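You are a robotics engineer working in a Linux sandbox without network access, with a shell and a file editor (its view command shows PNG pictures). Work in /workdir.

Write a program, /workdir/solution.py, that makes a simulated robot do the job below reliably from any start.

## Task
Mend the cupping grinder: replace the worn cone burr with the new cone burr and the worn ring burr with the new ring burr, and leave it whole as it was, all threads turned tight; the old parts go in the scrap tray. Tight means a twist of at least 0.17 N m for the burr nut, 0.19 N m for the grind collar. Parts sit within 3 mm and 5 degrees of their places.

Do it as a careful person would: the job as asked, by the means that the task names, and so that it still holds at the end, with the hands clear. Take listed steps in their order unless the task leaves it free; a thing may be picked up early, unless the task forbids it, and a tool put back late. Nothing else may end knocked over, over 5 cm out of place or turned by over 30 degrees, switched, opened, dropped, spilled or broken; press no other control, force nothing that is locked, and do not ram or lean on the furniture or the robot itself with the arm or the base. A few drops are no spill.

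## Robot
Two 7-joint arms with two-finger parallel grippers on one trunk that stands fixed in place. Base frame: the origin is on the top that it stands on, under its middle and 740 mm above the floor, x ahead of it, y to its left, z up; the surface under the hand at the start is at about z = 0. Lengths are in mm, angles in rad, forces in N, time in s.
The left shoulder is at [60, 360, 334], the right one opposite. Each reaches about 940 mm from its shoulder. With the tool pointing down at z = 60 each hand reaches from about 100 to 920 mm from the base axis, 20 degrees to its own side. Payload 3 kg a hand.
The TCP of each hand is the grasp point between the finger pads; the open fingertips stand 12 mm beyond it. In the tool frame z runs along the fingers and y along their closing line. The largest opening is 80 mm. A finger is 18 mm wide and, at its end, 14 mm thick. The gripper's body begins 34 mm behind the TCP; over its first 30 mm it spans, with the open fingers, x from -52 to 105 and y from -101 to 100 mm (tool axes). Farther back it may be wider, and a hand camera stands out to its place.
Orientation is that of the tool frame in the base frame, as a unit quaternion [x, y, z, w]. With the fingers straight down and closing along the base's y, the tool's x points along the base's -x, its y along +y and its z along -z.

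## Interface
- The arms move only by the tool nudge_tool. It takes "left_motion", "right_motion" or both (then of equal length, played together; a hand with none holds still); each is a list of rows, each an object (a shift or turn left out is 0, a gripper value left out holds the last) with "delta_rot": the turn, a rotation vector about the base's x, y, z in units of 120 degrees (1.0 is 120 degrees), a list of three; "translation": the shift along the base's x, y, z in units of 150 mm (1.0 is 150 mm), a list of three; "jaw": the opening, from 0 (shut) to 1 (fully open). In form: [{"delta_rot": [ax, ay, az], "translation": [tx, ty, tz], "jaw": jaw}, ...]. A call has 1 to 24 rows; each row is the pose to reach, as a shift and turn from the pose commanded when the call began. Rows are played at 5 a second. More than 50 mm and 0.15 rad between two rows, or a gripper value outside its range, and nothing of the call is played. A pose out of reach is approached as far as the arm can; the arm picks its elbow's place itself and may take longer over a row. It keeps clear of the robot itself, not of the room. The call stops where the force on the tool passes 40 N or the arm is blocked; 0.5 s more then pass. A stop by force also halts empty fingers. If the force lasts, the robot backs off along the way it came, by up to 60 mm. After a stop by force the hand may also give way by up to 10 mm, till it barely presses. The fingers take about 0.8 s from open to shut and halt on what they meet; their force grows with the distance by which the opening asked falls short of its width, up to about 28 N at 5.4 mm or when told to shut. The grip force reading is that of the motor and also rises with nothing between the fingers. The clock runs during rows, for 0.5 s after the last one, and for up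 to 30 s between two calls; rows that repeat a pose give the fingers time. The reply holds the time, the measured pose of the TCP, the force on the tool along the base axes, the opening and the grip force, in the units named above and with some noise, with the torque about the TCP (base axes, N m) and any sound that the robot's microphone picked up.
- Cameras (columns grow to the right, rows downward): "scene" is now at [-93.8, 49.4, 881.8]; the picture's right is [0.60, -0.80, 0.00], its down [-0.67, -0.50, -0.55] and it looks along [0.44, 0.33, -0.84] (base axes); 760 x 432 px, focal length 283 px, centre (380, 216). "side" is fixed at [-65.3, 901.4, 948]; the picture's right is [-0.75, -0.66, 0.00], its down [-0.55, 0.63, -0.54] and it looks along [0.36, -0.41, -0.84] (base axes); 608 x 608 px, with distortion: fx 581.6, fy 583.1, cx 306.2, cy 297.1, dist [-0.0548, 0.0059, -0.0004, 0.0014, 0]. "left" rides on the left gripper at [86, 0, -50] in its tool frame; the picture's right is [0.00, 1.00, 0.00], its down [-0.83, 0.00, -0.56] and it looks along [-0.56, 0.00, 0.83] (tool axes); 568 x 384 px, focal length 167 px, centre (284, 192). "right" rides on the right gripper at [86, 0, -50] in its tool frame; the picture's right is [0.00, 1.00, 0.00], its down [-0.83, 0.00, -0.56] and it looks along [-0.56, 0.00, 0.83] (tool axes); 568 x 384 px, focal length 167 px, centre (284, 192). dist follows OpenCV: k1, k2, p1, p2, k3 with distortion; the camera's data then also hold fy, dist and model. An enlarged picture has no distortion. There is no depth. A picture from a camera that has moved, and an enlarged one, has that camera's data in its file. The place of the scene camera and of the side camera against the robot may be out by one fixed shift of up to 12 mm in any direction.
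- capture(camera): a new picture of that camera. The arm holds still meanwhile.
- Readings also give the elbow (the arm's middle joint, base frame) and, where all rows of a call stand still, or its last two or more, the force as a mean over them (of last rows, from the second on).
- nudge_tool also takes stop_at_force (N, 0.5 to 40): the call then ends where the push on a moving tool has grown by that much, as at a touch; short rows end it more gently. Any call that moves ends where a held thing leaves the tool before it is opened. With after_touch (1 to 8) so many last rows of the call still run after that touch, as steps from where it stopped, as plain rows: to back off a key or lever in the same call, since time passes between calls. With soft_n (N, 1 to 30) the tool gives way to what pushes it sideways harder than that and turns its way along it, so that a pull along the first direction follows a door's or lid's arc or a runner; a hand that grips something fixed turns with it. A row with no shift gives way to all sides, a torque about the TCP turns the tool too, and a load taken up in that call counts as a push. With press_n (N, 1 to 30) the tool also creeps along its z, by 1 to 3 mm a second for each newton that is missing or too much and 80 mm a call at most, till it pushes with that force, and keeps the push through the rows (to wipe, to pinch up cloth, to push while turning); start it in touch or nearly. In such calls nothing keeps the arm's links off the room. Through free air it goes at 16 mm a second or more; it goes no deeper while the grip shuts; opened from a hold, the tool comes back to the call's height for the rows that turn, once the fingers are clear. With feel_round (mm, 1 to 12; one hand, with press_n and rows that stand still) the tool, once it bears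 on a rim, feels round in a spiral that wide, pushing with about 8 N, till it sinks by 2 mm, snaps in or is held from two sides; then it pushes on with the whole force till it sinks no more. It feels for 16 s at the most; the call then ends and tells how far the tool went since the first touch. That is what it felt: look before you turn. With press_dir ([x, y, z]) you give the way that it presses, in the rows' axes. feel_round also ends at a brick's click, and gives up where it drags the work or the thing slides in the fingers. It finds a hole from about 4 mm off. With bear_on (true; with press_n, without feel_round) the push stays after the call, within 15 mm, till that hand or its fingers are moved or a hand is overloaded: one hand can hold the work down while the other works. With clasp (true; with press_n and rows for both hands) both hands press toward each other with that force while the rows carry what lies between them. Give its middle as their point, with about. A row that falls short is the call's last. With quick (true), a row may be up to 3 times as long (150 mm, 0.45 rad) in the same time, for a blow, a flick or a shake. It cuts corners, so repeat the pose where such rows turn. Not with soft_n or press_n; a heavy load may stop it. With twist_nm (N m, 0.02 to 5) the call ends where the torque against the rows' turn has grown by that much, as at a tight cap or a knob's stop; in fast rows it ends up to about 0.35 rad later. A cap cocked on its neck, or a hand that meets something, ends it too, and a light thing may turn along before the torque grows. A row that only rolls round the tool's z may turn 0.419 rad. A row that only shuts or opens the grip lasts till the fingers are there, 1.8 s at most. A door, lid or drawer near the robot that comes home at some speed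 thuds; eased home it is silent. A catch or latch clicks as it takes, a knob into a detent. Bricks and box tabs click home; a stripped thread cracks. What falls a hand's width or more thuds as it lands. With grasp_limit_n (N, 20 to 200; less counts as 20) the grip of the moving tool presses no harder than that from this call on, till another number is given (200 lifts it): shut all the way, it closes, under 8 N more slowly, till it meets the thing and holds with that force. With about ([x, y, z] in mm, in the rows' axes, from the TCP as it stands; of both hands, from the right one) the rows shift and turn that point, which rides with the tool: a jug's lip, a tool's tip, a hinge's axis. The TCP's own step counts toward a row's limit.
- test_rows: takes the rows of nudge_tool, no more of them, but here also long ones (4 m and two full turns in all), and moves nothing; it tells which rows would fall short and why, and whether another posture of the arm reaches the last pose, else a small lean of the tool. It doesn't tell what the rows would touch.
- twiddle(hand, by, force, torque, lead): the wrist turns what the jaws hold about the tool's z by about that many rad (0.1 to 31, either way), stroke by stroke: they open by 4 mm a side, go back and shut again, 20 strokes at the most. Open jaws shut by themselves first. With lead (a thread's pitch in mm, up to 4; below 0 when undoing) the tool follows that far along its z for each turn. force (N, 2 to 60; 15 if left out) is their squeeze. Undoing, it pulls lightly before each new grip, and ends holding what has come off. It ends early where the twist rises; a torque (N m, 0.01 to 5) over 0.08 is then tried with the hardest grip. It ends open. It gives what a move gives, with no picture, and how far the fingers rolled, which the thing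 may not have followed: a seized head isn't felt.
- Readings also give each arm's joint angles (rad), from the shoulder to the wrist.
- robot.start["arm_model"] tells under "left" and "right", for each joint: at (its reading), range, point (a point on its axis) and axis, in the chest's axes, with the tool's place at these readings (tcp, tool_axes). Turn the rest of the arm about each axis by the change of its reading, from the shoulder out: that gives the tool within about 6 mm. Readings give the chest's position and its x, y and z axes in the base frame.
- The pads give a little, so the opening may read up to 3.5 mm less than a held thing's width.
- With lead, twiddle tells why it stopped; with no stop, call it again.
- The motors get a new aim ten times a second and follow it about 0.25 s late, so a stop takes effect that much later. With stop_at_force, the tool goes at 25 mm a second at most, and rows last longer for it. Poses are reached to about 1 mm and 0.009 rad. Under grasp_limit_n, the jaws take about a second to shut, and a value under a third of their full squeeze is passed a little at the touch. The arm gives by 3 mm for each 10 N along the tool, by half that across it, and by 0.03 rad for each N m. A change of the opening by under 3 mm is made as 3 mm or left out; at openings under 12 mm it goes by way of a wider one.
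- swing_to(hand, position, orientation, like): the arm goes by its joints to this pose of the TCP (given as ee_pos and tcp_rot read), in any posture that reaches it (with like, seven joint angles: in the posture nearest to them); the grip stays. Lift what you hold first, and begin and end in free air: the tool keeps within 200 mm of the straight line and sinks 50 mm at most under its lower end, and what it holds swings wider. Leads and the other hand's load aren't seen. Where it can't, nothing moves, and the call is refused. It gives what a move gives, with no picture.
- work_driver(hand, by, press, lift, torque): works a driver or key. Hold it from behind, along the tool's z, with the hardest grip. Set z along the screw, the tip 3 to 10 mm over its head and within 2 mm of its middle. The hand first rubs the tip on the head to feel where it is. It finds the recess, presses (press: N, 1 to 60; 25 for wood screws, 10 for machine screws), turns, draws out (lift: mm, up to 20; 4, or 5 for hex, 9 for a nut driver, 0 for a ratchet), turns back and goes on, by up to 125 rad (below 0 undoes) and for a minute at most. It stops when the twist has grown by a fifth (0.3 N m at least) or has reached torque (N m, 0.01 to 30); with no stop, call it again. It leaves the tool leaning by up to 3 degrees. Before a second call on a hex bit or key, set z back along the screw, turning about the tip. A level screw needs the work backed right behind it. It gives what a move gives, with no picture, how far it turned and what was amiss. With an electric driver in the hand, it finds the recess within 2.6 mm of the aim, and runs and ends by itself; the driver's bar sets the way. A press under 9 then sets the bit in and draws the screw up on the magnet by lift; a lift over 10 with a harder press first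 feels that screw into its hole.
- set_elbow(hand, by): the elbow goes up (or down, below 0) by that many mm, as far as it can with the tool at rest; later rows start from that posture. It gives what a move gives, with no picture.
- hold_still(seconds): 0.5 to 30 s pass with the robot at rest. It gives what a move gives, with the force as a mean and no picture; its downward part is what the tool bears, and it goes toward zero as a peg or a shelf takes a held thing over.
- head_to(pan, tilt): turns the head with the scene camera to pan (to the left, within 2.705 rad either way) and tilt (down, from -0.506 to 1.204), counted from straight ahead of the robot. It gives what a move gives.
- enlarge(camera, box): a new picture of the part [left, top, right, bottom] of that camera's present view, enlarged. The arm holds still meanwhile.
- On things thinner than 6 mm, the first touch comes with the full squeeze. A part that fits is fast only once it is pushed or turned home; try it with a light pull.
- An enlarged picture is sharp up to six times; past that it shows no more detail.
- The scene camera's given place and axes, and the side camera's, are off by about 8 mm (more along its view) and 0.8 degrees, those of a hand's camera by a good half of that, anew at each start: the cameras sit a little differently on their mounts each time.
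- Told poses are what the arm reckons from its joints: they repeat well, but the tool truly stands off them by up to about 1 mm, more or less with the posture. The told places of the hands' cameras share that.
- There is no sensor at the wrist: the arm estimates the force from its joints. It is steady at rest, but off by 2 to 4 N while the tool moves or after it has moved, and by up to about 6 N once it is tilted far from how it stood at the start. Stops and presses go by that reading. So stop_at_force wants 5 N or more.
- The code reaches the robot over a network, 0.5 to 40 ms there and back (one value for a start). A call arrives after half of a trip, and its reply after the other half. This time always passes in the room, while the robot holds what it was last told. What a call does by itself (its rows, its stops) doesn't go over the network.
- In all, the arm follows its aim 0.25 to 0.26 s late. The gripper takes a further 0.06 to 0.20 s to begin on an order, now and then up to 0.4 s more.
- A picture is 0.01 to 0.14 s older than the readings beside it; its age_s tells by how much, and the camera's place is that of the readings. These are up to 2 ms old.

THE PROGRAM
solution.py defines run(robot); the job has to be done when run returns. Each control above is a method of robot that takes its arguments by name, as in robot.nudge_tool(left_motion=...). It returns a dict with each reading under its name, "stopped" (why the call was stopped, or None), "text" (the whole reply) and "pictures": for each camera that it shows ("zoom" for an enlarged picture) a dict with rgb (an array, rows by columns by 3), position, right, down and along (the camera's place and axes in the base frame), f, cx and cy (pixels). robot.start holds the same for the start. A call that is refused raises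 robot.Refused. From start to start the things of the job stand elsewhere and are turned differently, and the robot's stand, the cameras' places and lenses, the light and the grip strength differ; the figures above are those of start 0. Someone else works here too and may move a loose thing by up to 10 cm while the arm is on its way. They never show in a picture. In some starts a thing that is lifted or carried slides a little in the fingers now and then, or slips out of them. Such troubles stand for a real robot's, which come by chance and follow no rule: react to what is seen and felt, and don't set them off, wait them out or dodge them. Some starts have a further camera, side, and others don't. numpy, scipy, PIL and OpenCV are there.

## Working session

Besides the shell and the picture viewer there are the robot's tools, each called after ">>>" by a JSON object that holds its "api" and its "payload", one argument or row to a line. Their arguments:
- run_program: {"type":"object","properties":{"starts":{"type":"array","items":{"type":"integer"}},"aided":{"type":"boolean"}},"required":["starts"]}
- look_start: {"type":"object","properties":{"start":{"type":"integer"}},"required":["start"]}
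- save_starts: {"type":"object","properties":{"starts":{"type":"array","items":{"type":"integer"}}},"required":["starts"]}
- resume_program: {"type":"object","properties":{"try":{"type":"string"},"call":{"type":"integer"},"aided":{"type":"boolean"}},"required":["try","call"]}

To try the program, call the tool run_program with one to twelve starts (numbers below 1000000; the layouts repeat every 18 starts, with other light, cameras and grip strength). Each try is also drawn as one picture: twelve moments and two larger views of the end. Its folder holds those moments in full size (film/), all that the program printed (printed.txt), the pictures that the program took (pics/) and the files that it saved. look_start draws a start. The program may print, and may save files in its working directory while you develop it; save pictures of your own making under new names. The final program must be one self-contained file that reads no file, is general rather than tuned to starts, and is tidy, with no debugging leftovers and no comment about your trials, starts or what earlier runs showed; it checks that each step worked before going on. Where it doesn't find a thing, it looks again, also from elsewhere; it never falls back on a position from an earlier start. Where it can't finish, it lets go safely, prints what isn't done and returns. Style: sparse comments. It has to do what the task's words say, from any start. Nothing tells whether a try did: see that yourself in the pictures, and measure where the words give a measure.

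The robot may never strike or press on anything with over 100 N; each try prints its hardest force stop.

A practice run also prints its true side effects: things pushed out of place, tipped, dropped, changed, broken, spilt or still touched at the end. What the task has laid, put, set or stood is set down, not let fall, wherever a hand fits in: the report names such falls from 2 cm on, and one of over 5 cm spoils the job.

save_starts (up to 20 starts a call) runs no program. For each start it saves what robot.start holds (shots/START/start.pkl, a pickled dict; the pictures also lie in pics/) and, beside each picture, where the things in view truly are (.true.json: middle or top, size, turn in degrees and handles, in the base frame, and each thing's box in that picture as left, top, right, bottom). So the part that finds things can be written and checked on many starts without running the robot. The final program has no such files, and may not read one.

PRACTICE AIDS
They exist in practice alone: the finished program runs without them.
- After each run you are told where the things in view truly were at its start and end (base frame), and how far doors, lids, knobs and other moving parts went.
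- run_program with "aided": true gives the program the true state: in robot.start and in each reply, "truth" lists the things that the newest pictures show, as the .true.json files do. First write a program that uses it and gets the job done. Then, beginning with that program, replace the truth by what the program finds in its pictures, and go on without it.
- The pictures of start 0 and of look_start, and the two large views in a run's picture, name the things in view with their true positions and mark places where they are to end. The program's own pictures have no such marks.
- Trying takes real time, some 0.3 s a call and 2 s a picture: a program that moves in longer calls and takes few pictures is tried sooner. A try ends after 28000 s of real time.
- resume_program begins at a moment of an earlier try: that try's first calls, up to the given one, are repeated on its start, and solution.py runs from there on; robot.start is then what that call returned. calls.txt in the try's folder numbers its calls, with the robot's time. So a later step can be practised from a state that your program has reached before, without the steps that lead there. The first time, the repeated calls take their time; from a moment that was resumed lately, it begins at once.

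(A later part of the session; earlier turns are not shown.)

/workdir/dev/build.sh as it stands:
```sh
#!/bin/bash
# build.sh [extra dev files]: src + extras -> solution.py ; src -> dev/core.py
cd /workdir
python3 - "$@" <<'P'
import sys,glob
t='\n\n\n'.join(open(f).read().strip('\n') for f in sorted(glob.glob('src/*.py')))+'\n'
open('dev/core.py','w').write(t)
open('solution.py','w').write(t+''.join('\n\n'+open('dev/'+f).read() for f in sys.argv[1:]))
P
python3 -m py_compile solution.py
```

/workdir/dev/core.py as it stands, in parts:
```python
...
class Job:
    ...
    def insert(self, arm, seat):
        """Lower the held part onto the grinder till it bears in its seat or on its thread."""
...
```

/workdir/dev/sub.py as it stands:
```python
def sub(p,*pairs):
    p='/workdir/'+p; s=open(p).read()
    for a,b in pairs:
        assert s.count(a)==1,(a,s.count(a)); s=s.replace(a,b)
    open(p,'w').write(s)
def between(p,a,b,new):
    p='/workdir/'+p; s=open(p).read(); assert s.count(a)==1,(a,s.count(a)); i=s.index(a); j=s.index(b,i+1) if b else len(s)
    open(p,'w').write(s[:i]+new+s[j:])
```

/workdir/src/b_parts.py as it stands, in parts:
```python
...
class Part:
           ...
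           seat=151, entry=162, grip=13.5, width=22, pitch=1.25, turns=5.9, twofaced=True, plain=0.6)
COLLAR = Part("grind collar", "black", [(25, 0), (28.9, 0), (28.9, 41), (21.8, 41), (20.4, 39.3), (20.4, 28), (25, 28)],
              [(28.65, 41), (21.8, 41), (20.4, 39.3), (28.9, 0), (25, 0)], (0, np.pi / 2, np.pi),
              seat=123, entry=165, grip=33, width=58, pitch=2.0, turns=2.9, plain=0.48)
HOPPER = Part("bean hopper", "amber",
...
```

```bash
cd /workdir; sed -n 1,290p src/g_job.py
```

```text
# ---------------------------------------------------------------- holds

YAWS = np.arange(24) * TURN / 24
LEANS = (0, 0.3, -0.3, 0.5, -0.5, 0.65, -0.65, 0.8, -0.8, 1.0, -1.0, 1.2, 1.4)


def gape(width):
    return max(width + 14, 30)


def grasps(part, pose):
    """Ways to take the part, as (position, frame, cost); one that is to be used is best taken along its axis."""
    if pose.askew:
        yaws = YAWS + np.arctan2(pose.axis[1], pose.axis[0])
        stances = [*product(yaws[::12], (*LEANS, pose.tilt, -pose.tilt))]
        if pose.axis[2] < 0.3 and not part.wall:
            stances += product(np.delete(yaws, [0, 12]), LEANS[:5])
    else:
        stances = product(YAWS, (0,) if pose.on_grinder else LEANS)
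    options = []
    for yaw, lean in stances:
        rot = tool_down(yaw, lean)
        point, _, wall = part.hold(pose, rot)
        position = point - max(part.grip + 3 - part.height, 0) * rot[:, 2] - wall * rot[:, 1] + 4 * abs(lean) * UP
        position[2] = max(position[2], part.under(pose)[2] + 1.5 + 12 * np.cos(lean) + 9 * abs(np.sin(lean)))
        bent = abs(lean) if part.worn else angle_between(-rot[:, 2], pose.axis)
        # To right it the tool has to lean the other way, and it can lean less toward its camera.
        unrighted = 0 if part.worn else max(bent - (0.8 if rot[:, 0] @ pose.axis > 0 else 0.5), 0)
        over_lugs = part.lugs * max(abs(pose.lug @ rot[:, 1]) - 0.55, 0) * (not pose.askew)
        slant = abs(rot[:, 1] @ pose.axis)
        over_ends = 0 if slant < 0.2 else 2 - slant
        if abs(lean) < 1.5:
            options.append((position, rot, 3 * (bent > 0.1) + 8 * bent + 12 * (unrighted + over_lugs + over_ends)))
    return options


def upright_at(part, held, goal, rot):
    """The tool's pose, near rot, that has the held part upright at goal."""
    rot = swivel(rot @ held.axis, UP) @ rot
    if part.lugs:
        rot = spin(UP, wrap(angle_about(UP, rot @ held.lug, goal.lug), np.pi)) @ rot
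    return goal.foot - rot @ held.foot, rot


def placings(part, held, goal):
    """Ways to put the held part at goal; on the table it may be left to tip into one of its rests."""
    if goal.on_grinder:
        return [(*upright_at(part, held, goal, tool_down(yaw)), 0) for yaw in YAWS if angle_between(held.axis, -UP) < 0.15]
    options = []
    for lean in (np.clip(np.arctan2(held.axis[0], -held.axis[2]), -1.0, 1.4), *LEANS):
        tilt = held.moved(tool_down(0.0, lean), 0).tilt
        short, rest = min((abs(tilt - rest), rest) for rest in part.rests)
        for yaw in YAWS if short < 0.5 * np.arctan2(2 * part.sole, part.height) else ():
            rot = tool_down(yaw, lean)
            # What has to be left lying is best righted with its top toward the robot.
            unready = 0 if part.worn else 12 * rest + 3 * np.sin(rest) * (1 + rot @ held.axis @ unit(goal.foot))
            options.append((goal.foot - part.under(held.moved(rot, 0)), rot, 12 * short + unready + abs(lean)))
    least = min(map(itemgetter(2), options), default=0)
    return [(position, rot, cost - least) for position, rot, cost in options]


def agree(part, pose, other):
    return (norm(pose.foot - other.foot) < 3 and angle_between(pose.axis, other.axis) < 0.09
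            and (not part.lugs or pose.tilt > 0.3 or abs(pose.lug @ other.lug) > np.cos(0.14)))


# ---------------------------------------------------------------- the job

class Job:
    def __init__(self, robot):
        self.room = Room(robot)
        self.steps = ([(self.scrap if part.worn else self.remove, part) for part in TAKE_OFF]
                      + [(self.install, part) for part in PUT_ON])

    # ---- finding things

    def find_grinder(self):
        """Where the head camera, which sits only roughly as told, has the lid; and its view of the table."""
        room = self.room
        for pan, tilt in (room.readings["head pan, tilt"], (0.0, 1.0), (0.7, 1.0), (-0.7, 1.0)):
            room.call("head_to", pan=pan, tilt=tilt)
            wide = View(room.call("capture", camera="scene")["pictures"]["scene"])
            middle = wide.eye + wide.axes[:, 2] * (LID.seat - wide.eye[2]) / wide.axes[2, 2]
            for aside in (0, 300, -300):
                spot = at_height(middle + aside * wide.axes[:, 0] + 60 * unit(at_height(wide.axes[:, 2], 0)), LID.seat)
                view, places = View(room.enlarge("scene", wide, spot, 240)), grid(spot, 300, 100)
                poses = [Pose(place + z * UP) for place in places[view.shows(places)] for z in range(-48, 49, 16)]
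                pose = find_part(view, LID, poses, 55, 0.6)
                if pose:
                    return pose.foot, wide
        raise Trouble("the grinder was not found")

    def calibrate(self, arm, part):
        """Learn how the hand's camera sits, from views of one part from all sides."""
        pose, sightings = self.room.poses[part], []
        for turn, (rise, yaw) in product((0, 1), ((130, 0), (55, 0), (55, 2.1), (130, 2.1), (130, -2.1), (55, -2.1))):
            spot, half = pose.foot + part.face * pose.axis, 50 if len(sightings) < 3 else 20
            try:
                arm.hover(part.hold(pose)[0] + rise * UP, yaw + turn)
            except OutOfReach:
                continue
            view = arm.look(spot, part.size + half)
            seen = find_part(view, part, [pose.shifted(z * UP) for z in range(-24, 25, 4)], half, 0.4)
            if seen is None:
                continue
            sightings.append((view, seen.foot + part.face * seen.axis))
            mount, place, misses = solve_mount(sightings, spot[2])
            if norm(misses).max() > 1.5:
                del sightings[norm(misses).argmax()]
                continue
            arm.mount, pose = mount, pose.shifted(place - spot)
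            if len(sightings) == 6:
                break
        if len(sightings) < 4:
            arm.mount = None
            raise Trouble(f"the {part.name} does not show well enough")
        arm.lens.remount(arm.mount)
        self.room.poses[part] = pose
        if part is LID and pose.on_grinder:
            arm.axis = self.room.axis = at_height(pose.foot, 0)

    def inspect(self, arm, part, pose, slack=0.0):
        """The part's pose as the hand's camera sees it near pose, or None; slack lets a fainter outline do."""
        view = arm.look(part.middle(pose), part.size + 18)
        rests = [] if pose.on_grinder else part.resting(part.under(pose), part.rests)
        seen = find_part(view, part, [pose, *rests], 18, (0.4 if pose.on_grinder else part.plain) - slack)
        if seen and part.lugs and seen.tilt < 0.3:
            seen = find_lugs(view, seen, pose.lug)
        return seen and self.room.settled(part, part.facing(seen, pose.axis, view.eye))

    def confirm(self, part, pose):
        """The part's pose if it also shows there from another side, or None."""
        for _ in range(2):
            seen = self.room.oversee(part.under(pose)[None]) and self.inspect(self.room.active, part, pose)
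            if seen and norm(part.middle(seen) - part.middle(pose)) < 14:
                return seen
        return None

    def pick_out(self, view, part, cells, tilts):
        """The part's pose if it is on one of the cells; what looks like it is checked enlarged."""
        rough = is_rough(view, cells, 22)
        poses = [pose for cell, shows in zip(cells, rough) for pose in part.resting(cell, tilts if shows else (0,))]
        for _ in range(3):
            found = find_part(view, part, poses, 18, 0.3)
            seen = found and self.inspect(self.room.active, part, part.facing(found, 2 * UP - unit(found.foot), view.eye))
            if seen or not found:
                return seen
            poses = [pose for pose in poses if norm(part.middle(pose) - part.middle(found)) > 35]
        return None

    def search(self, parts, centre, upright=False):
        """Look over the table, from ever new places, till the parts and the tray are known."""
        room = self.room
        for part in parts:
            room.poses.pop(part, None)
        for radius, leaning in ((470, ()), (470, ()), (750, (0.35, 0.7))):
            for view, cells in room.sweep(centre, radius):
                room.tray = room.tray or find_tray(view, cells.mean(0), 330)
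                found = {part: self.pick_out(view, part, cells, (0,) if upright and not leaning else part.rests + leaning)
                         for part in parts if part not in room.poses}
                for part, pose in found.items():
                    pose = pose and self.confirm(part, pose)
                    if pose:
                        room.poses[part] = pose
                if room.tray and all(part in room.poses for part in parts):
                    return
        raise Trouble("not found: " + (", ".join(part.name for part in parts if part not in room.poses) or "scrap tray"))

    def search_grinder(self, part, need):
        """Tells whether the part is seen on the grinder, in its seat or cocked."""
        room, arm = self.room, self.room.active
        room.poses.pop(part, None)
        heights = np.arange(part.seat - 6, part.entry + 4, 5)
        poses = [pose for z in heights for pose in part.resting(at_height(room.axis, z), (0, 0.25, 0.5, 0.8, 1.2, 1.57))]
        earlier = []
        for yaw in (0, 1.6, 3.1, -1.6):
            with suppress(OutOfReach):
                arm.hover(at_height(room.axis, part.entry + part.grip + 50), yaw)
                seen = find_part(arm.look(at_height(room.axis, part.entry), part.size + 35), part, poses, 24, need)
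                if seen and seen.on_grinder:
                    if any(norm(part.middle(seen) - part.middle(pose)) < 8 for pose in earlier):
                        room.poses[part] = seen
                        return True
                    earlier.append(seen)
        return False

    def find_again(self, part, last):
        if last[2] < 100 or norm((last - self.room.axis)[:2]) > 70 or not self.search_grinder(part, 0.45):
            try:
                self.search([part], last)
            except Trouble:
                if not self.search_grinder(part, 0.35):
                    raise

    def locate(self, arm, part, pose):
        """See where the part is that should be at pose; tells whether it showed from where the hand was."""
        self.room.poses[part] = pose
        first = seen = self.inspect(arm, part, pose, 0.05)
        if seen is None:
            arm.failed.append((arm.position + HOVER * arm.rot[:, 2], arm.rot))
            with suppress(OutOfReach):
                others = [each for each in grasps(part, pose) if each[1][:, 0] @ arm.rot[:, 0] < 0.6]
                arm.travel(others, HOVER + 20, None, pose.on_grinder, part)
                seen = self.inspect(arm, part, pose, 0.05)
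        if seen:
            self.room.poses[part] = seen
        else:
            self.find_again(part, pose.foot)
        return first is not None

    def tray_stays(self, arm):
        """Tells whether the tray is where it was; if not, finds it and what was in it again."""
        room, before = self.room, self.room.tray
        inside = [part for part, pose in room.poses.items() if room.in_tray(part.under(pose))]
        room.tray = find_tray(arm.look(before.foot, 200), before.foot, 220)
        if room.tray is None:
            self.search([], before.foot)
        stays = norm(room.tray.foot - before.foot) < 8 and abs(room.tray.lug @ before.lug) > np.cos(0.1)
        if inside and not stays:
            self.search(inside, room.tray.foot)
        return stays

    def survey(self):
        room = self.room
        for arm in room.arms:
            arm.park()
        rough, overview = self.find_grinder()
        room.axis = at_height(rough, 0)
        room.poses = {part: room.seat(part) for part in TAKE_OFF}
        for arm in sorted(room.arms, key=lambda each: -self.effort(each, LID, room.seat(LID))):
            with suppress(Trouble):
                self.calibrate(arm, LID)
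            room.poses = {part: room.seat(part) for part in TAKE_OFF}
        if all(arm.axis is None for arm in room.arms):
            raise Trouble("the grinder cannot be seen from near")
        with suppress(OutOfReach):
            room.active.hover(at_height(room.axis, 385), 0)
        room.leaflet = find_leaflet(room.active.look(room.axis, np.inf), room.axis)
        room.note_clutter(overview.moved(np.eye(3), room.seat(LID).foot - rough))
        self.search([NEW_CONE, NEW_RING], room.axis, upright=True)

    # ---- taking

    def effort(self, arm, part, pose, options=None):
        """How awkward the best of the options, or of the grasps, is for the arm; infinite if it has none."""
        options = grasps(part, pose) if options is None else options
        ranked = arm.postures(options, self.room.obstacles(arm, pose.on_grinder, part), part.width + 8, HOVER, 1)
        return ranked[0][0] if ranked else np.inf

    def serves(self, arm, part, goal, held=None):
        """The arm's effort to put the part at goal, held as given or else straight."""
        held = held or Pose(np.array([0, part.wall, part.grip]), -UP)
        return np.inf if goal.on_grinder and arm.axis is None else self.effort(arm, part, goal, placings(part, held, goal))

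    def sight(self, part, goal):
        """Bring a hand over the part till it shows where it was last seen. Gives arm, position and frame."""
        room = self.room

        def cost(arm):
            onward = min(self.serves(arm, part, goal), 12) if goal else 0
            return self.effort(arm, part, room.poses[part]) + onward + (arm is not room.active)

        for _ in range(8):
            arm = min(room.arms, key=cost)
            if arm.mount is None:
                self.calibrate(arm, part)
            pose = room.poses[part]
            position, rot, _ = arm.travel(grasps(part, pose), HOVER, gape(part.hold(pose)[1]), pose.on_grinder, part)
            if self.locate(arm, part, pose) and agree(part, pose, room.poses[part]):
                return arm, position + room.poses[part].foot - pose.foot, rot
        raise Trouble(f"the {part.name} cannot be seen well")

    def grasp(self, part, goal):
        """Shut a hand on the part. Gives the arm."""
        for _ in range(4):
            arm, position, rot = self.sight(part, goal)
            pose = self.room.poses[part]
            width = part.hold(pose, rot)[1]
            arm.stay(opening=gape(width))
            if self.room.on_thread(part, pose):
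                arm.roll(-arm.roll_left(-1))
                rot = tool_down(yaw_of(arm.rot))
            with suppress(OutOfReach):
                arm.reach(position - 22 * rot[:, 2], rot)
                arm.feel(position, 4)
                if norm(arm.position - position) < 2.5:
                    arm.stay(opening=0)
                    if arm.grips(width) or pose.askew and arm.opening > width / 2:
                        return arm
                    arm.stay(opening=gape(width))
```

```bash
cd /workdir; sed -n 290,560p src/g_job.py; cat dev/aid.py; cat dev/chk.py
```

```text
                    arm.stay(opening=gape(width))
            arm.failed.append((position, rot))
            arm.move(position - HOVER * rot[:, 2] - arm.target[0])
        raise Trouble(f"the {part.name} cannot be gripped")

    def take(self, part, goal):
        """Grip the part, undo it if it is screwed on, and lift it clear. Gives the arm."""
        room = self.room
        arm = self.grasp(part, goal)
        pose = room.poses[part]
        if part is WORN_RING and room.slots is None:
            room.slots = pose.lug
        point, _, wall = part.hold(pose, arm.rot)
        held = pose.moved(arm.rot.T, -arm.rot.T @ arm.position)
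        held.foot[1] += wall - (point - arm.position) @ arm.rot[:, 1]
        if room.on_thread(part, pose):
            self.unscrew(arm, part, pose.foot)
        arm.part, arm.held, arm.width = part, held, arm.opening
        del room.poses[part]
        arm.move((part.entry + 25 - arm.carried.foot[2] if pose.on_grinder else HOVER) * UP, step=12)
        self.check_hold(arm)
        return arm

    def unscrew(self, arm, part, foot):
        """Turn the gripped part, stroke by stroke, till it follows a light pull."""
        while foot[2] < part.seat + (part.turns + 5) * part.pitch:
            angle = arm.roll_left(1)
            arm.roll(angle, part.pitch)
            foot = foot + part.pitch * angle / TURN * UP
            if not arm.move(4 * UP, step=2, settle=2) and arm.position[2] > arm.target[0][2] - 1.5:
                return
            arm.move((foot[2] + part.grip - arm.target[0][2]) * UP)
            self.regrip(arm, part, foot, -arm.roll_left(-1))
        raise Trouble(f"the {part.name} does not come off")

    @staticmethod
    def regrip(arm, part, foot, angle):
        """Let go, wind the wrist by that angle, and grip the part again round its middle."""
        if arm.opening < part.width + 7:
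            arm.stay(opening=gape(part.width))
        if angle:
            arm.roll(angle)
        arm.reach(foot + part.grip * UP, tool_down(yaw_of(arm.rot)))
        arm.stay(opening=0)
        if not arm.grips(part.width):
            raise Trouble(f"the {part.name} is not between the fingers")

    @staticmethod
    def check_hold(arm):
        """See that the part is still held, and how it sits in the fingers."""
        part, pose = arm.part, arm.carried
        if not arm.grips(arm.width):
            raise Trouble(f"the {part.name} has slipped")
        pose = find_held(arm.look(part.middle(pose), part.size + 10), part, pose) or pose
        held = pose.moved(arm.rot.T, -arm.rot.T @ arm.position)
        arm.held = held.shifted((part.middle(arm.held) - part.middle(held)) * [0, 1, 0])

    # ---- putting

    def bring(self, arm, goal, rise):
        """Carry the held part to rise over goal, and anew if it has swung in the fingers on the way."""
        for _ in range(3):
            before = arm.held
            arm.travel(placings(arm.part, before, goal), rise, arm.width + 7, goal.on_grinder)
            self.check_hold(arm)
            if angle_between(before.axis, arm.held.axis) < 0.08:
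                return

    def set_down(self, arm, place):
        """Lower the part that was brought over place and let go; tells whether it came to bear at that height."""
        part, rot = arm.part, arm.target[1]
        position = place - part.under(arm.held.moved(rot, 0))
        bears = False
        with suppress(OutOfReach):
            arm.reach(position + 25 * UP, rot)
            arm.feel(position + 4 * UP, 4)
            bears = arm.position[2] < position[2] + 6 and arm.feel(position - 8 * UP) and arm.position[2] < position[2] + 4.5
        if bears:
            pose = arm.carried
            arm.let_go()
            self.locate(arm, part, pose)
        else:
            arm.failed.append((position, rot))
            arm.move(position + HOVER * UP - arm.target[0])
        return bears

    def lay_aside(self, arm, takers, shunned=()):
        """Set the held part down where the takers can get it."""
        for tries in range(16):
            spot = Pose(self.room.free_spot(arm.part, takers, shunned))
            with suppress(OutOfReach):
                if (all(self.serves(each, arm.part, spot) < 2.5 + tries / 2 for each in takers)
                        and self.serves(arm, arm.part, spot, arm.held) < 12 + 2 * tries):
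                    self.bring(arm, spot, HOVER)
                    if self.set_down(arm, spot.foot):
                        return
            shunned = (*shunned, spot.foot)
        raise Trouble(f"there is no room for the {arm.part.name}")

    def insert(self, arm, seat):
        """Lower the held part onto the grinder till it bears in its seat or on its thread."""
        part = arm.part
        entry, leeway = part.entry - part.seat, part.turns * part.pitch + (2.3 if part.pitch else 3.5)
        self.bring(arm, seat, entry + 25)
        if part.pitch:
            arm.roll(arm.roll_left(1))
        for turn in (0, 0.1, -0.1, 0.2, -0.2):
            position, rot = upright_at(part, arm.held, Pose(seat.foot, UP, spin(UP, turn) @ seat.lug), arm.target[1])
            arm.reach(position + (entry + 5) * UP, rot)
            arm.feel(position - 3 * UP)
            if arm.position[2] > position[2] + leeway:
                arm.stay(press_n=8, feel_round=3)
            if part.twofaced and arm.position[2] < position[2] + 3.5:
                arm.held = part.flipped(arm.held)
                raise Trouble(f"the {part.name} slides over its thread, so it is upside down")
            if arm.position[2] < position[2] + leeway:
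                return
            arm.move((position[2] + entry + 20 - arm.target[0][2]) * UP, step=12)
            self.check_hold(arm)
        raise Trouble(f"the {part.name} does not go on")

    def screw_on(self, arm, part, foot):
        """Run the part down its thread to just short of its seat at foot, then tighten it."""
        ahead = (part.turns - 0.3) * TURN
        while ahead > 0.1:
            angle = min(ahead, arm.roll_left(-1))
            arm.roll(-angle, part.pitch, about=foot)
            ahead -= angle
            self.regrip(arm, part, foot + part.pitch * (ahead / TURN + 0.5) * UP, arm.roll_left(1))
        if not (self.tighten_nut if part is NUT else self.tighten_collar)(arm, foot):
            raise Trouble(f"the {part.name} does not get tight")

    def tighten_nut(self, arm, foot):
        """Turn on till, three times, the nut is so fast that its corners force the turning fingers apart."""
        proofs = 0
        for _ in range(12):
            openings = [arm.opening]
            for _ in range(8):
                arm.roll(-0.13)
                openings.append(arm.opening)
            if min(np.ptp(openings[:5]), np.ptp(openings[4:])) > 0.15:
                proofs += 1
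            else:
                arm.roll(-2.5, NUT.pitch, 0.13)
            if proofs == 3:
                break
            self.regrip(arm, NUT, foot, arm.roll_left(1))
        return proofs > 0

    def tighten_collar(self, arm, foot):
        """Turn on till, twice running, the collar bears a lasting twist, told by what goes of it when the fingers open."""
        proofs = twist = 0
        for _ in range(55):
            stopped = arm.roll(-0.15 if twist > 0.15 else -0.5, COLLAR.pitch, 0.1)
            loaded = arm.twist
            arm.stay(opening=gape(COLLAR.width))
            twist = np.inf if stopped else loaded - arm.twist
            proofs = proofs + 1 if twist > 0.26 else 0
            if proofs == 2:
                return True
            self.regrip(arm, COLLAR, foot, arm.roll_left(1) if arm.roll_left(-1) < 0.5 else 0)
        return False

    # ---- the steps

    def fetch(self, part, goal):
        """Get the part into a hand that can put it at goal, setting it down on the way if need be."""
        shunned = []
        for _ in range(6):
            arm = self.take(part, goal)
            if self.serves(arm, part, goal, arm.held) < np.inf:
                return arm
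            if arm.held.axis[2] > -0.4:
                shunned.append(arm.position)
            self.lay_aside(arm, [arm] if self.serves(arm, part, goal) < np.inf else self.room.arms, shunned)
        raise Trouble(f"no hand gets a good hold of the {part.name}")

    def remove(self, part):
        if self.room.poses[part].on_grinder:
            arm = self.take(part, None)
            self.lay_aside(arm, [arm])

    def tray_spot(self, part, arms):
        """The free place in the tray that one of the arms reaches best."""
        tray, free = self.room.tray, np.maximum(TRAY_SIZE / 2 - part.radius - 18, 0)
        spots = [tray.foot + tray.frame @ [*(free * way), TRAY_FLOOR] for way in product((1, -1), (0, 1, -1))]

        def cost(spot):
            crowded = max(part.size + 8 - distances(spot + 10 * UP, self.room.things()), 0)
            return 3 * crowded + min(20, *(self.serves(arm, part, Pose(spot)) for arm in arms))

        return Pose(min(spots, key=cost))

    def scrap(self, part):
        room = self.room
        if not room.in_tray(part.under(room.poses[part])):
            arm = self.fetch(part, self.tray_spot(part, room.arms))
            for _ in range(5):
                spot = self.tray_spot(part, [arm])
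                self.bring(arm, spot, HOVER)
                over = arm.position
                if not self.tray_stays(arm):
                    continue
                if norm(arm.position - over) > 2:
                    self.bring(arm, spot, HOVER)
                if self.set_down(arm, spot.foot):
                    self.tray_stays(room.active)
                    break
        if part not in room.poses or not room.in_tray(part.under(room.poses[part])):
            raise Trouble(f"the {part.name} is not in the scrap tray")

    def install(self, part):
        room = self.room
        arm = self.fetch(part, room.seat(part))
        seat = room.seat(part).shifted(arm.axis - room.axis)
        self.insert(arm, seat)
        if part.pitch:
            arm.part, room.poses[part] = None, seat
            self.screw_on(arm, part, seat.foot)
        arm.let_go()
        self.locate(arm, part, seat)
        if not agree(part, room.poses[part], seat):
            raise Trouble(f"the {part.name} is not in its place")

    def free_hands(self):
        """Set down what is still held, or else open the hand and draw it back."""
        arm = next((each for each in self.room.arms if each.part), self.room.active)
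        if arm and arm.part and arm.grips(arm.width):
            arm.move(HOVER * UP, step=12)
            self.lay_aside(arm, [arm])
        elif arm:
            arm.let_go()

    def recover(self, part):
        room = self.room
        last = next((arm.carried for arm in room.arms if arm.part), room.poses.get(part, room.seat(part))).foot
        held = any(arm.part and arm.grips(arm.width) for arm in room.arms)
        self.free_hands()
        if not held:
            self.find_again(part, last)

    def persist(self, step, part):
        for _ in range(6):
            with suppress(Trouble):
                return step(part)
            self.recover(part)
        return step(part)

    def work(self):
        self.survey()
        while self.steps:
            self.persist(*self.steps[0])
            del self.steps[0]


def run(robot):
    job = Job(robot)
    try:
        job.work()
    except Exception as error:
        print(f"Stopped because {error}. Not done:", ", ".join(f"{step.__name__} the {part.name}" for step, part in job.steps))
        with suppress(Trouble):
            job.free_hands()
    for arm in sorted(job.room.arms, key=lambda each: each is not job.room.active):
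        with suppress(Trouble):
            if arm.part:
                arm.feel(at_height(arm.position, 0), 15)
                arm.let_go()
            arm.park()
import pickle, time, traceback, builtins
np.set_printoptions(precision=2, suppress=True, linewidth=200)
LOG = open('log.txt', 'w', buffering=1)
def print(*a): builtins.print(*a, file=LOG)
D = dict(n=0, truth=[], rec=[], known={}, t0=time.time(), notes=[], fmax=0)
PARTS = {p.name: p for p in TAKE_OFF + PUT_ON}
def f1(v): return '[' + ' '.join('%.1f' % x for x in v) + ']'
def f2(v): return '[' + ' '.join('%.2f' % x for x in v) + ']'
_T = Trouble.__init__
def tinit(self, *a):
    _T(self, *a)
    if type(self) is Trouble: print('  TROUBLE', *a); D['notes'].append(f"#{D['n']} {a[0]}")
Trouble.__init__ = tinit
_call = Room.call
def call(self, control, **a):
    D['n'] += 1; D['room'] = self
    try: r = _call(self, control, **a)
    except Trouble as e:
        D['n'] -= 1
        if control == 'swing_to':
            arm = [x for x in self.arms if x.name == a['hand']][0]
            print(f"  #{D['n']} REFUSED {arm.name[0]} {f1(arm.position)}->{f1(a['position'])} q={f2(arm.joints)}->{f2(a['like'])} {arm.part and arm.part.name}")
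        else: print(f"  #{D['n']} REFUSED {e}")
        raise
    if 'pictures' in r and r['pictures']:
        D['truth'] = r.get('truth') or []; D['k'] = D.get('k', 0) + 1
        for t in D['truth']: D['known'][t['name']] = t
    if control in ('nudge_tool', 'swing_to'):
        h = a.get('hand') or ('left' if 'left_motion' in a else 'right'); arm = [x for x in self.arms if x.name == h][0]
        extra = [l for l in r['text'].split('\n') if l and not l.startswith(('left_', 'right_', 'chest', 'head pan', 'time', 'left joints', 'right joints', 'stopped', 'stops so far'))]
        if control == 'swing_to': what = 'swing e=' + f1(arm.position - a['position']) + ' dq=%.2f' % abs(arm.joints - a['like']).max() + ' q=' + f2(arm.joints)
        else:
            rows = a[h + '_motion']; x = rows[-1]
            what = f"n{len(rows)} d={f1(np.array(x['translation'])*150)} rz={x['delta_rot'][2]*TURN/3:.2f}" + (f" jaw={x['jaw']*80:.0f}" if 'jaw' in x else '') + ''.join(f' {k[:5]}={v}' for k, v in a.items() if 'motion' not in k)
        s = r['stopped'] or ''
        print(f"  #{D['n']} t={r['time']:.0f} {h[0]} {what} p={f1(arm.position)} yaw={yaw_of(arm.rot):.2f} tilt={angle_between(arm.rot[:,2],-UP):.2f} F={f1(arm.read('contact_force'))} Tz={arm.twist:.2f} o={arm.opening} g={arm.read('grip_force'):.0f} m={arm.chain.margin(arm.joints):.2f}",
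              ('TOUCH' if 'as was asked' in s else 'STOP ' + s[:120]) if s else '', ' | '.join(extra)[:200])
        if s and 'as was asked' not in s and 'left the tool' not in s: D['notes'].append(f"#{D['n']} {s[:90]}")
    return r
Room.call = call
_init = View.__init__
def init(self, picture, mount=None, hand=None, ground=None):
    _init(self, picture, mount, hand, ground); self.n, self.k, self.truth, self.mount = D['n'], D.get('k'), D['truth'], mount
    self.cam = D['room'].active.name if hand is not None else 'scene'
View.__init__ = init
def tr(view, name): return next((t for t in view.truth if t['name'] == name), None)
def rec(kind, view, **k): D['rec'].append(dict(kind=kind, n=view.n, pic=view.k, cam=view.cam, hand=view.hand, mount=view.mount, ground=view.ground, truth=view.truth, known=dict(D['known']), **k))
def pd(p): return p and (p.foot.copy(), p.axis.copy(), p.lug.copy())
def say(t): return 'unlisted' if t is None else f"{f1(t['centre'])} yaw={t['yaw']:.0f} tilt={t['tilt']}"
_match = match
def match(*a):
    r = _match(*a); D['s'] = r[1]; return r
_part = find_part
def find_part(view, part, poses, half, need):
    D['s'] = 0; r = _part(view, part, poses, half, need); t = tr(view, part.name)
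    rec('part', view, part=part.name, poses=[pd(p) for p in poses] if len(poses) < 140 else None, places=np.unique(np.round([part.under(p) for p in poses], 2), axis=0), half=half, need=need, got=pd(r), s=D['s'])
    if r or t or len(poses) < 100: print(f"  V{view.n} {part.name} n={len(poses)} half={half} s={D['s']:.2f}/{need} got={f1(part.middle(r)) + ' tilt=%.0f' % np.degrees(r.tilt) if r else None} truth={say(t)} err={f1(part.middle(r) - t['centre']) if r and t else ''}")
    return r
_lugs = find_lugs
def find_lugs(view, pose, guess):
    r = _lugs(view, pose, guess); t = min((t for t in view.truth if 'ring burr' in t['name']), key=lambda t: norm(t['centre'] - pose.foot), default=None); rec('lugs', view, part=t and t['name'], pose=pd(pose))
    print(f"  V{view.n} lugs {np.degrees(np.arctan2(r.lug[1], r.lug[0])) % 180:.0f} truth={t and t['yaw'] % 180}")
    return r
_held = find_held
def find_held(view, part, pose):
    r = _held(view, part, pose); t = tr(view, part.name); rec('held', view, part=part.name, pose=pd(pose), got=pd(r)); R = view.hand[1]; mid = part.middle
    print(f"  V{view.n} held {part.name} s={D['s']:.2f}", r and f"moved={f1((mid(r) - mid(pose)) @ R)} tilt={np.degrees(r.tilt):.1f} (was {np.degrees(pose.tilt):.1f})", t and f"err={f1((mid(r or pose) - t['centre']) @ R)} {say(t)} lug={np.degrees(np.arctan2(pose.lug[1], pose.lug[0])):.0f}")
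    return r
_tray = find_tray
def find_tray(view, near, half):
    r = _tray(view, near, half); t = tr(view, 'scrap tray'); rec('tray', view, near=near, half=half)
    if r or t: print(f"  V{view.n} tray", r and (f1(r.foot), round(np.degrees(np.arctan2(r.lug[1], r.lug[0]))) % 180), t and (t.get('top') or t['centre'], t['yaw'] % 180))
    return r
_leaf = find_leaflet
def find_leaflet(view, axis):
    r = _leaf(view, axis); t = D['known'].get('grinder leaflet'); rec('leaflet', view, axis=axis)
    print(f"  V{view.n} leaflet", r and (f1(r[0] + 96.5 * r[1]), round(np.degrees(np.arctan2(r[1][1], r[1][0]))) - 90), say(t))
    return r
_mount = solve_mount
def solve_mount(sightings, height):
    r = _mount(sightings, height)
    if len(sightings) > 3: print(f"  MOUNT {f2(r[0] * [1, 1, 1, 100, 100, 100])} at={f2(r[1])} miss={f1(norm(r[2]))}")
    return r
def traced(name):
    f = getattr(Job, name)
    def g(self, *a, **k):
        print(f"{name} {[getattr(x, 'name', None) or (f1(x) if isinstance(x, np.ndarray) else '') for x in a]} #{D['n']} real={time.time() - D['t0']:.0f} cpu={time.process_time():.0f}")
        try: return f(self, *a, **k)
        except OutOfReach as e: print('  OUT', name, e); raise
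    g.__name__ = name; setattr(Job, name, g)
for _n in ('calibrate', 'search', 'search_grinder', 'take', 'set_down', 'lay_aside', 'insert', 'screw_on', 'tighten_nut', 'tighten_collar', 'confirm', 'unscrew', 'remove', 'scrap', 'install', 'recover'): traced(_n)
_recover = Job.recover
def recover(self, part): D['notes'].append(f"#{D['n']} recover {part.name}"); return _recover(self, part)
Job.recover = recover
_persist = Job.persist
def persist(self, step, part):
    r = self.room; k = len(D.setdefault('states', []))
    D['states'].append(dict(n=D['n'], left=len(self.steps), start={a: b for a, b in r.robot.start.items()} if not k else None, known=dict(D['known']),
        arms=[(a.mount, a.axis, a.target) for a in r.arms], active=r.active.name, room=(r.axis, r.leaflet, pd(r.tray), r.slots, r.clutter.data), poses={p.name: pd(x) for p, x in r.poses.items()}))
    return _persist(self, step, part)
Job.persist = persist
def restore(robot, run_, n):
    S = pickle.load(open(f'/workdir/runs/{run_}/states.pkl', 'rb')); s = S[[s['n'] for s in S].index(n)]
    class First: start = S[0]['start']
    job = Job(First); r = job.room; r.robot = robot; D['room'] = r; D['n'] = s['n']; D['known'] = s['known']; r.call('hold_still', seconds=0.5)
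    for a, (a.mount, a.axis, a.target) in zip(r.arms, s['arms']):
        if a.mount is not None: a.lens.remount(a.mount)
        if a.name == s['active']: r.active = a
    r.axis, r.leaflet, t, r.slots, c = s['room']; r.tray = Pose(*t); r.clutter = KDTree(c); r.poses = {PARTS[n]: Pose(*x) for n, x in s['poses'].items()}
    job.steps = job.steps[-s['left']:]
    return job
_work = Job.work
def work(self):
    try: _work(self); builtins.print('FINISHED', end=' ')
    except Exception as e:
        print('TRACE', ' > '.join(f'{x.name}:{x.lineno}' for x in traceback.extract_tb(e.__traceback__))); builtins.print('FAILED', repr(e), end=' '); raise
Job.work = work
main = run
def run(robot):
    try: main(robot)
    finally:
        builtins.print(D['n'], 'calls, real', round(time.time() - D['t0']), '; '.join(D['notes'])[:700])
        pickle.dump(D['rec'], open('rec.pkl', 'wb')); pickle.dump(D.get('states'), open('states.pkl', 'wb'))
import glob,re,sys,numpy as np
for f in sorted(glob.glob(f'/workdir/runs/{sys.argv[1]}_start*/log.txt')):
    mode=None; tw=[]; prev=None; nut=None; op=[]; rounds=[]
    for l in open(f):
        m=re.match(r"(\w+) \[(.*?)\] #",l)
        if m: mode=m[1]
        m=re.match(r"\s+V\d+ burr nut n=1 .*truth=(.*?) yaw=\S+ tilt=(\S+)",l)
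        if m: nut=m[1],m[2]
        m=re.match(r"\s+#(\d+) t=\d+ \w n(\d+) d=\[(.*?)\] rz=(\S+)( jaw=\d+)?.* p=\[(.*?)\].*F=\[(.*?)\] Tz=(\S+) o=(\S+) g=(\d+)",l)
        if m:
            if mode=='tighten_collar' and m[5] and m[5]!=' jaw=0' and prev: tw.append(round(float(prev[8])-float(m[8]),2))
            if mode=='tighten_nut':
                if m[4]=='-0.13': op.append(float(m[9]))
                elif op: rounds.append(round(float(np.ptp(op)),1)); op=[]
            prev=m
    print(f.split('/')[3][4:],'nut',nut,'spread',rounds,'collar',tw[-3:-1])
```

```bash
cd /workdir; cp -r src old/src_039; python3 - <<'P'
import sys; sys.path.insert(0,'dev')
from sub import sub
sub('src/b_parts.py',
('''COLLAR = Part("grind collar", "black", [(25, 0), (28.9, 0), (28.9, 41), (21.8, 41), (20.4, 39.3), (20.4, 28), (25, 28)],
              [(28.65, 41), (21.8, 41), (20.4, 39.3), (28.9, 0), (25, 0)], (0, np.pi / 2, np.pi),''',
'''COLLAR = Part("grind collar", "black",
              [(25, 0), (28.6, 0), (29.3, 0.7), (29.3, 40.3), (28.65, 41), (21.8, 41), (20.4, 39.3), (20.4, 28), (25, 28)],
              [(28.65, 41), (21.8, 41), (20.4, 39.3), (29.3, 0.7), (26, 0)], (0, np.pi / 2, np.pi),'''))
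P
dev/build.sh aid.py; cat src/d_kin.py
```

```text
# ---------------------------------------------------------------- arm model

def two_turns(w1, w2, u, v, sign):
    """Angles a, b with spin(w1, a) spin(w2, b) u = v for square axes; NaN where there are none."""
    a, b = dot(v, w1), dot(u, w2)
    rest = dot(u, u) - a * a - b * b
    mid = np.outer(a, w1) + np.outer(b, w2) + np.outer(sign * np.sqrt(np.where(rest < 0, np.nan, rest)), np.cross(w1, w2))
    return angle_about(w1, mid, v), angle_about(w2, u, mid)


# Balls (x, y, z, radius) that cover the hand and its drive, in the tool frame.
HAND = np.array([(0, y, z, 24) for y in (-80, -48, -16, 16, 48, 80) for z in (-55, -90)]
                + [(-34, 0, -56, 21), (-34, 0, -85, 21), (93, 0, -66, 23), (55, 0, -90, 15), (0, 68, -130, 25), (0, -68, -130, 25),
                   (0, 0, -135, 45), (0, 0, -190, 45), (0, 0, -245, 46)], float)
NEAR, LINKS, BODY = 7, 15, 15 + len(HAND)   # counts of balls up to the elbow, the wrist and the fingers


class Chain:
    def __init__(self, model, chest):
        self.rest = np.array(model["at"], float)
        self.low, self.high = np.array(model["range"], float).T
        self.points = np.array(model["point"], float) + chest
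        self.axes = unit(np.array(model["axis"], float))
        self.tcp = np.array(model["tcp"], float) + chest
        self.tool = Rotation.from_matrix(np.transpose(model["tool_axes"])).as_matrix()
        self.shoulder = self.points[0]
        self.mirror = np.sign(self.axes[0, 2])      # the two arms are mirror images

    def forward(self, q):
        """Joint points, joint axes, TCP and tool frame for an array of postures."""
        q = np.atleast_2d(q)
        rot, shift = np.tile(np.eye(3), (len(q), 1, 1)), np.zeros((len(q), 3))
        points, axes = [], []
        for point, axis, angle in zip(self.points, self.axes, (q - self.rest).T):
            points.append(rot @ point + shift)
            axes.append(rot @ axis)
            rot = rot @ spin(axis, angle)
            shift = points[-1] - rot @ point
        return np.array(points), np.array(axes), rot @ self.tcp + shift, rot @ self.tool

    def inverse(self, position, rot, samples=120):
        """Postures that reach the pose, sampled along the last joint."""
        axes, points = self.axes, self.points
        whole = rot @ self.tool.T
        d7 = np.linspace(self.low[6], self.high[6], samples) - self.rest[6]
        upto6 = whole @ spin(axes[6], -d7)
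        reach = position + whole @ (points[6] - self.tcp) + upto6 @ (points[5] - points[6]) - points[0]
        lower, upper = points[5] - points[3], points[0] - points[3]
        cosine = (lower @ lower + upper @ upper - dot(reach, reach)) / (2 * norm(lower) * norm(upper))
        bend = angle_about(axes[3], lower, upper)
        d4 = bend - np.sign(bend) * np.arccos(np.clip(cosine, -1, 1))
        elbow = spin(axes[3], d4)
        found = []
        for wrist_side in (1, -1):
            d5, d6 = two_turns(axes[4], axes[5], -np.einsum("ni,nij->nj", reach, upto6), upper @ elbow - lower, wrist_side)
            good = np.isfinite(d5) & (abs(cosine) < 1)
            d5, d6 = np.nan_to_num([d5, d6])
            upto3 = upto6 @ (elbow @ spin(axes[4], d5) @ spin(axes[5], d6)).transpose(0, 2, 1)
            for shoulder_side in (1, -1):
                d1, d2 = np.nan_to_num(two_turns(axes[0], axes[1], axes[2], upto3 @ axes[2], shoulder_side))
                third = (spin(axes[0], d1) @ spin(axes[1], d2)).transpose(0, 2, 1) @ upto3
                d3 = angle_about(axes[2], axes[3], third @ axes[3])
                found.append(np.column_stack([d1, d2, d3, d4, d5, d6, d7])[good] + self.rest)
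        middle = (self.low + self.high) / 2
        q = wrap(np.concatenate(found) - middle) + middle
        return q[self.margin(q) > 0.025]

    def margin(self, q):
        return np.minimum(q - self.low, self.high - q).min(-1)

    def nearest(self, position, rot, like):
        q = self.inverse(position, rot, 240)
        return q[(norm(q - like) + 4 * np.maximum(0.15 - self.margin(q), 0)).argmin()] if len(q) else None

    def strain(self, q):
        """How awkward postures are: joints near their ends, the upper arm twisted, the elbow out to the side or low."""
        points = self.forward(q)[0] - self.shoulder
        aside = abs(dot(points[3], unit(np.cross(points[4], UP))))
        return (6 * np.maximum(0.4 - self.margin(q), 0) + (q[:, 2] / 1.4) ** 2
                + (aside / 250) ** 2 + np.maximum(150 - points[3][:, 2], 0) / 100)

    def balls(self, q, extra=np.zeros((0, 4))):
        """Centres (postures x balls x 3) and radii of balls that cover the arm."""
        points, axes, tcp, rot = self.forward(q)
        shoulder, elbow, wrist = points[0], points[3], points[4]
        fore = axes[4] * dot(elbow - wrist, axes[4])[:, None]
        links = ([(shoulder + side * 72 * axes[1], 58) for side in (1, -1)]
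                 + [(shoulder + share * (points[2] - shoulder), 60) for share in (0.3, 0.55, 0.8)]
                 + [(elbow + side * 55 * axes[3], 60) for side in (1, -1)]
                 + [(wrist + share * fore, 58) for share in (0.85, 0.65, 0.5)]
                 + [(wrist + share * fore + 78 * self.mirror * axes[5], 50) for share in (0.4, 0.2, 0.0)]
                 + [(wrist, 52), ((wrist + points[6]) / 2 - 45 * rot[..., 2], 48)])
        tool = np.concatenate([HAND, extra])
        centres = np.concatenate([np.stack([c for c, _ in links], 1), tcp[:, None] + tool[:, :3] @ rot.transpose(0, 2, 1)], 1)
        return centres, np.concatenate([[r for _, r in links], tool[:, 3]])


def solid(middle, half=(0, 0, 0), rot=np.eye(3), disc=0.0, ball=0.0):
    """An obstacle: a box, widened by a disc in its own plane and then by a ball."""
    return np.concatenate([middle, half, np.ravel(rot), [disc, ball]])


def column(place, radius, top, bottom=0.0):
    return solid(at_height(place, (top + bottom) / 2), (0, 0, (top - bottom) / 2), disc=radius)


def distances(points, solids):
    """From each point to the nearest solid."""
    least = np.full(points.shape[:-1], np.inf)
    for each in solids:
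        out = np.maximum(abs((points - each[:3]) @ each[6:15].reshape(3, 3)) - each[3:6], 0)
        flat = np.maximum(np.hypot(out[..., 0], out[..., 1]) - each[15], 0)
        least = np.minimum(least, np.hypot(flat, out[..., 2]) - each[16])
    return least
```

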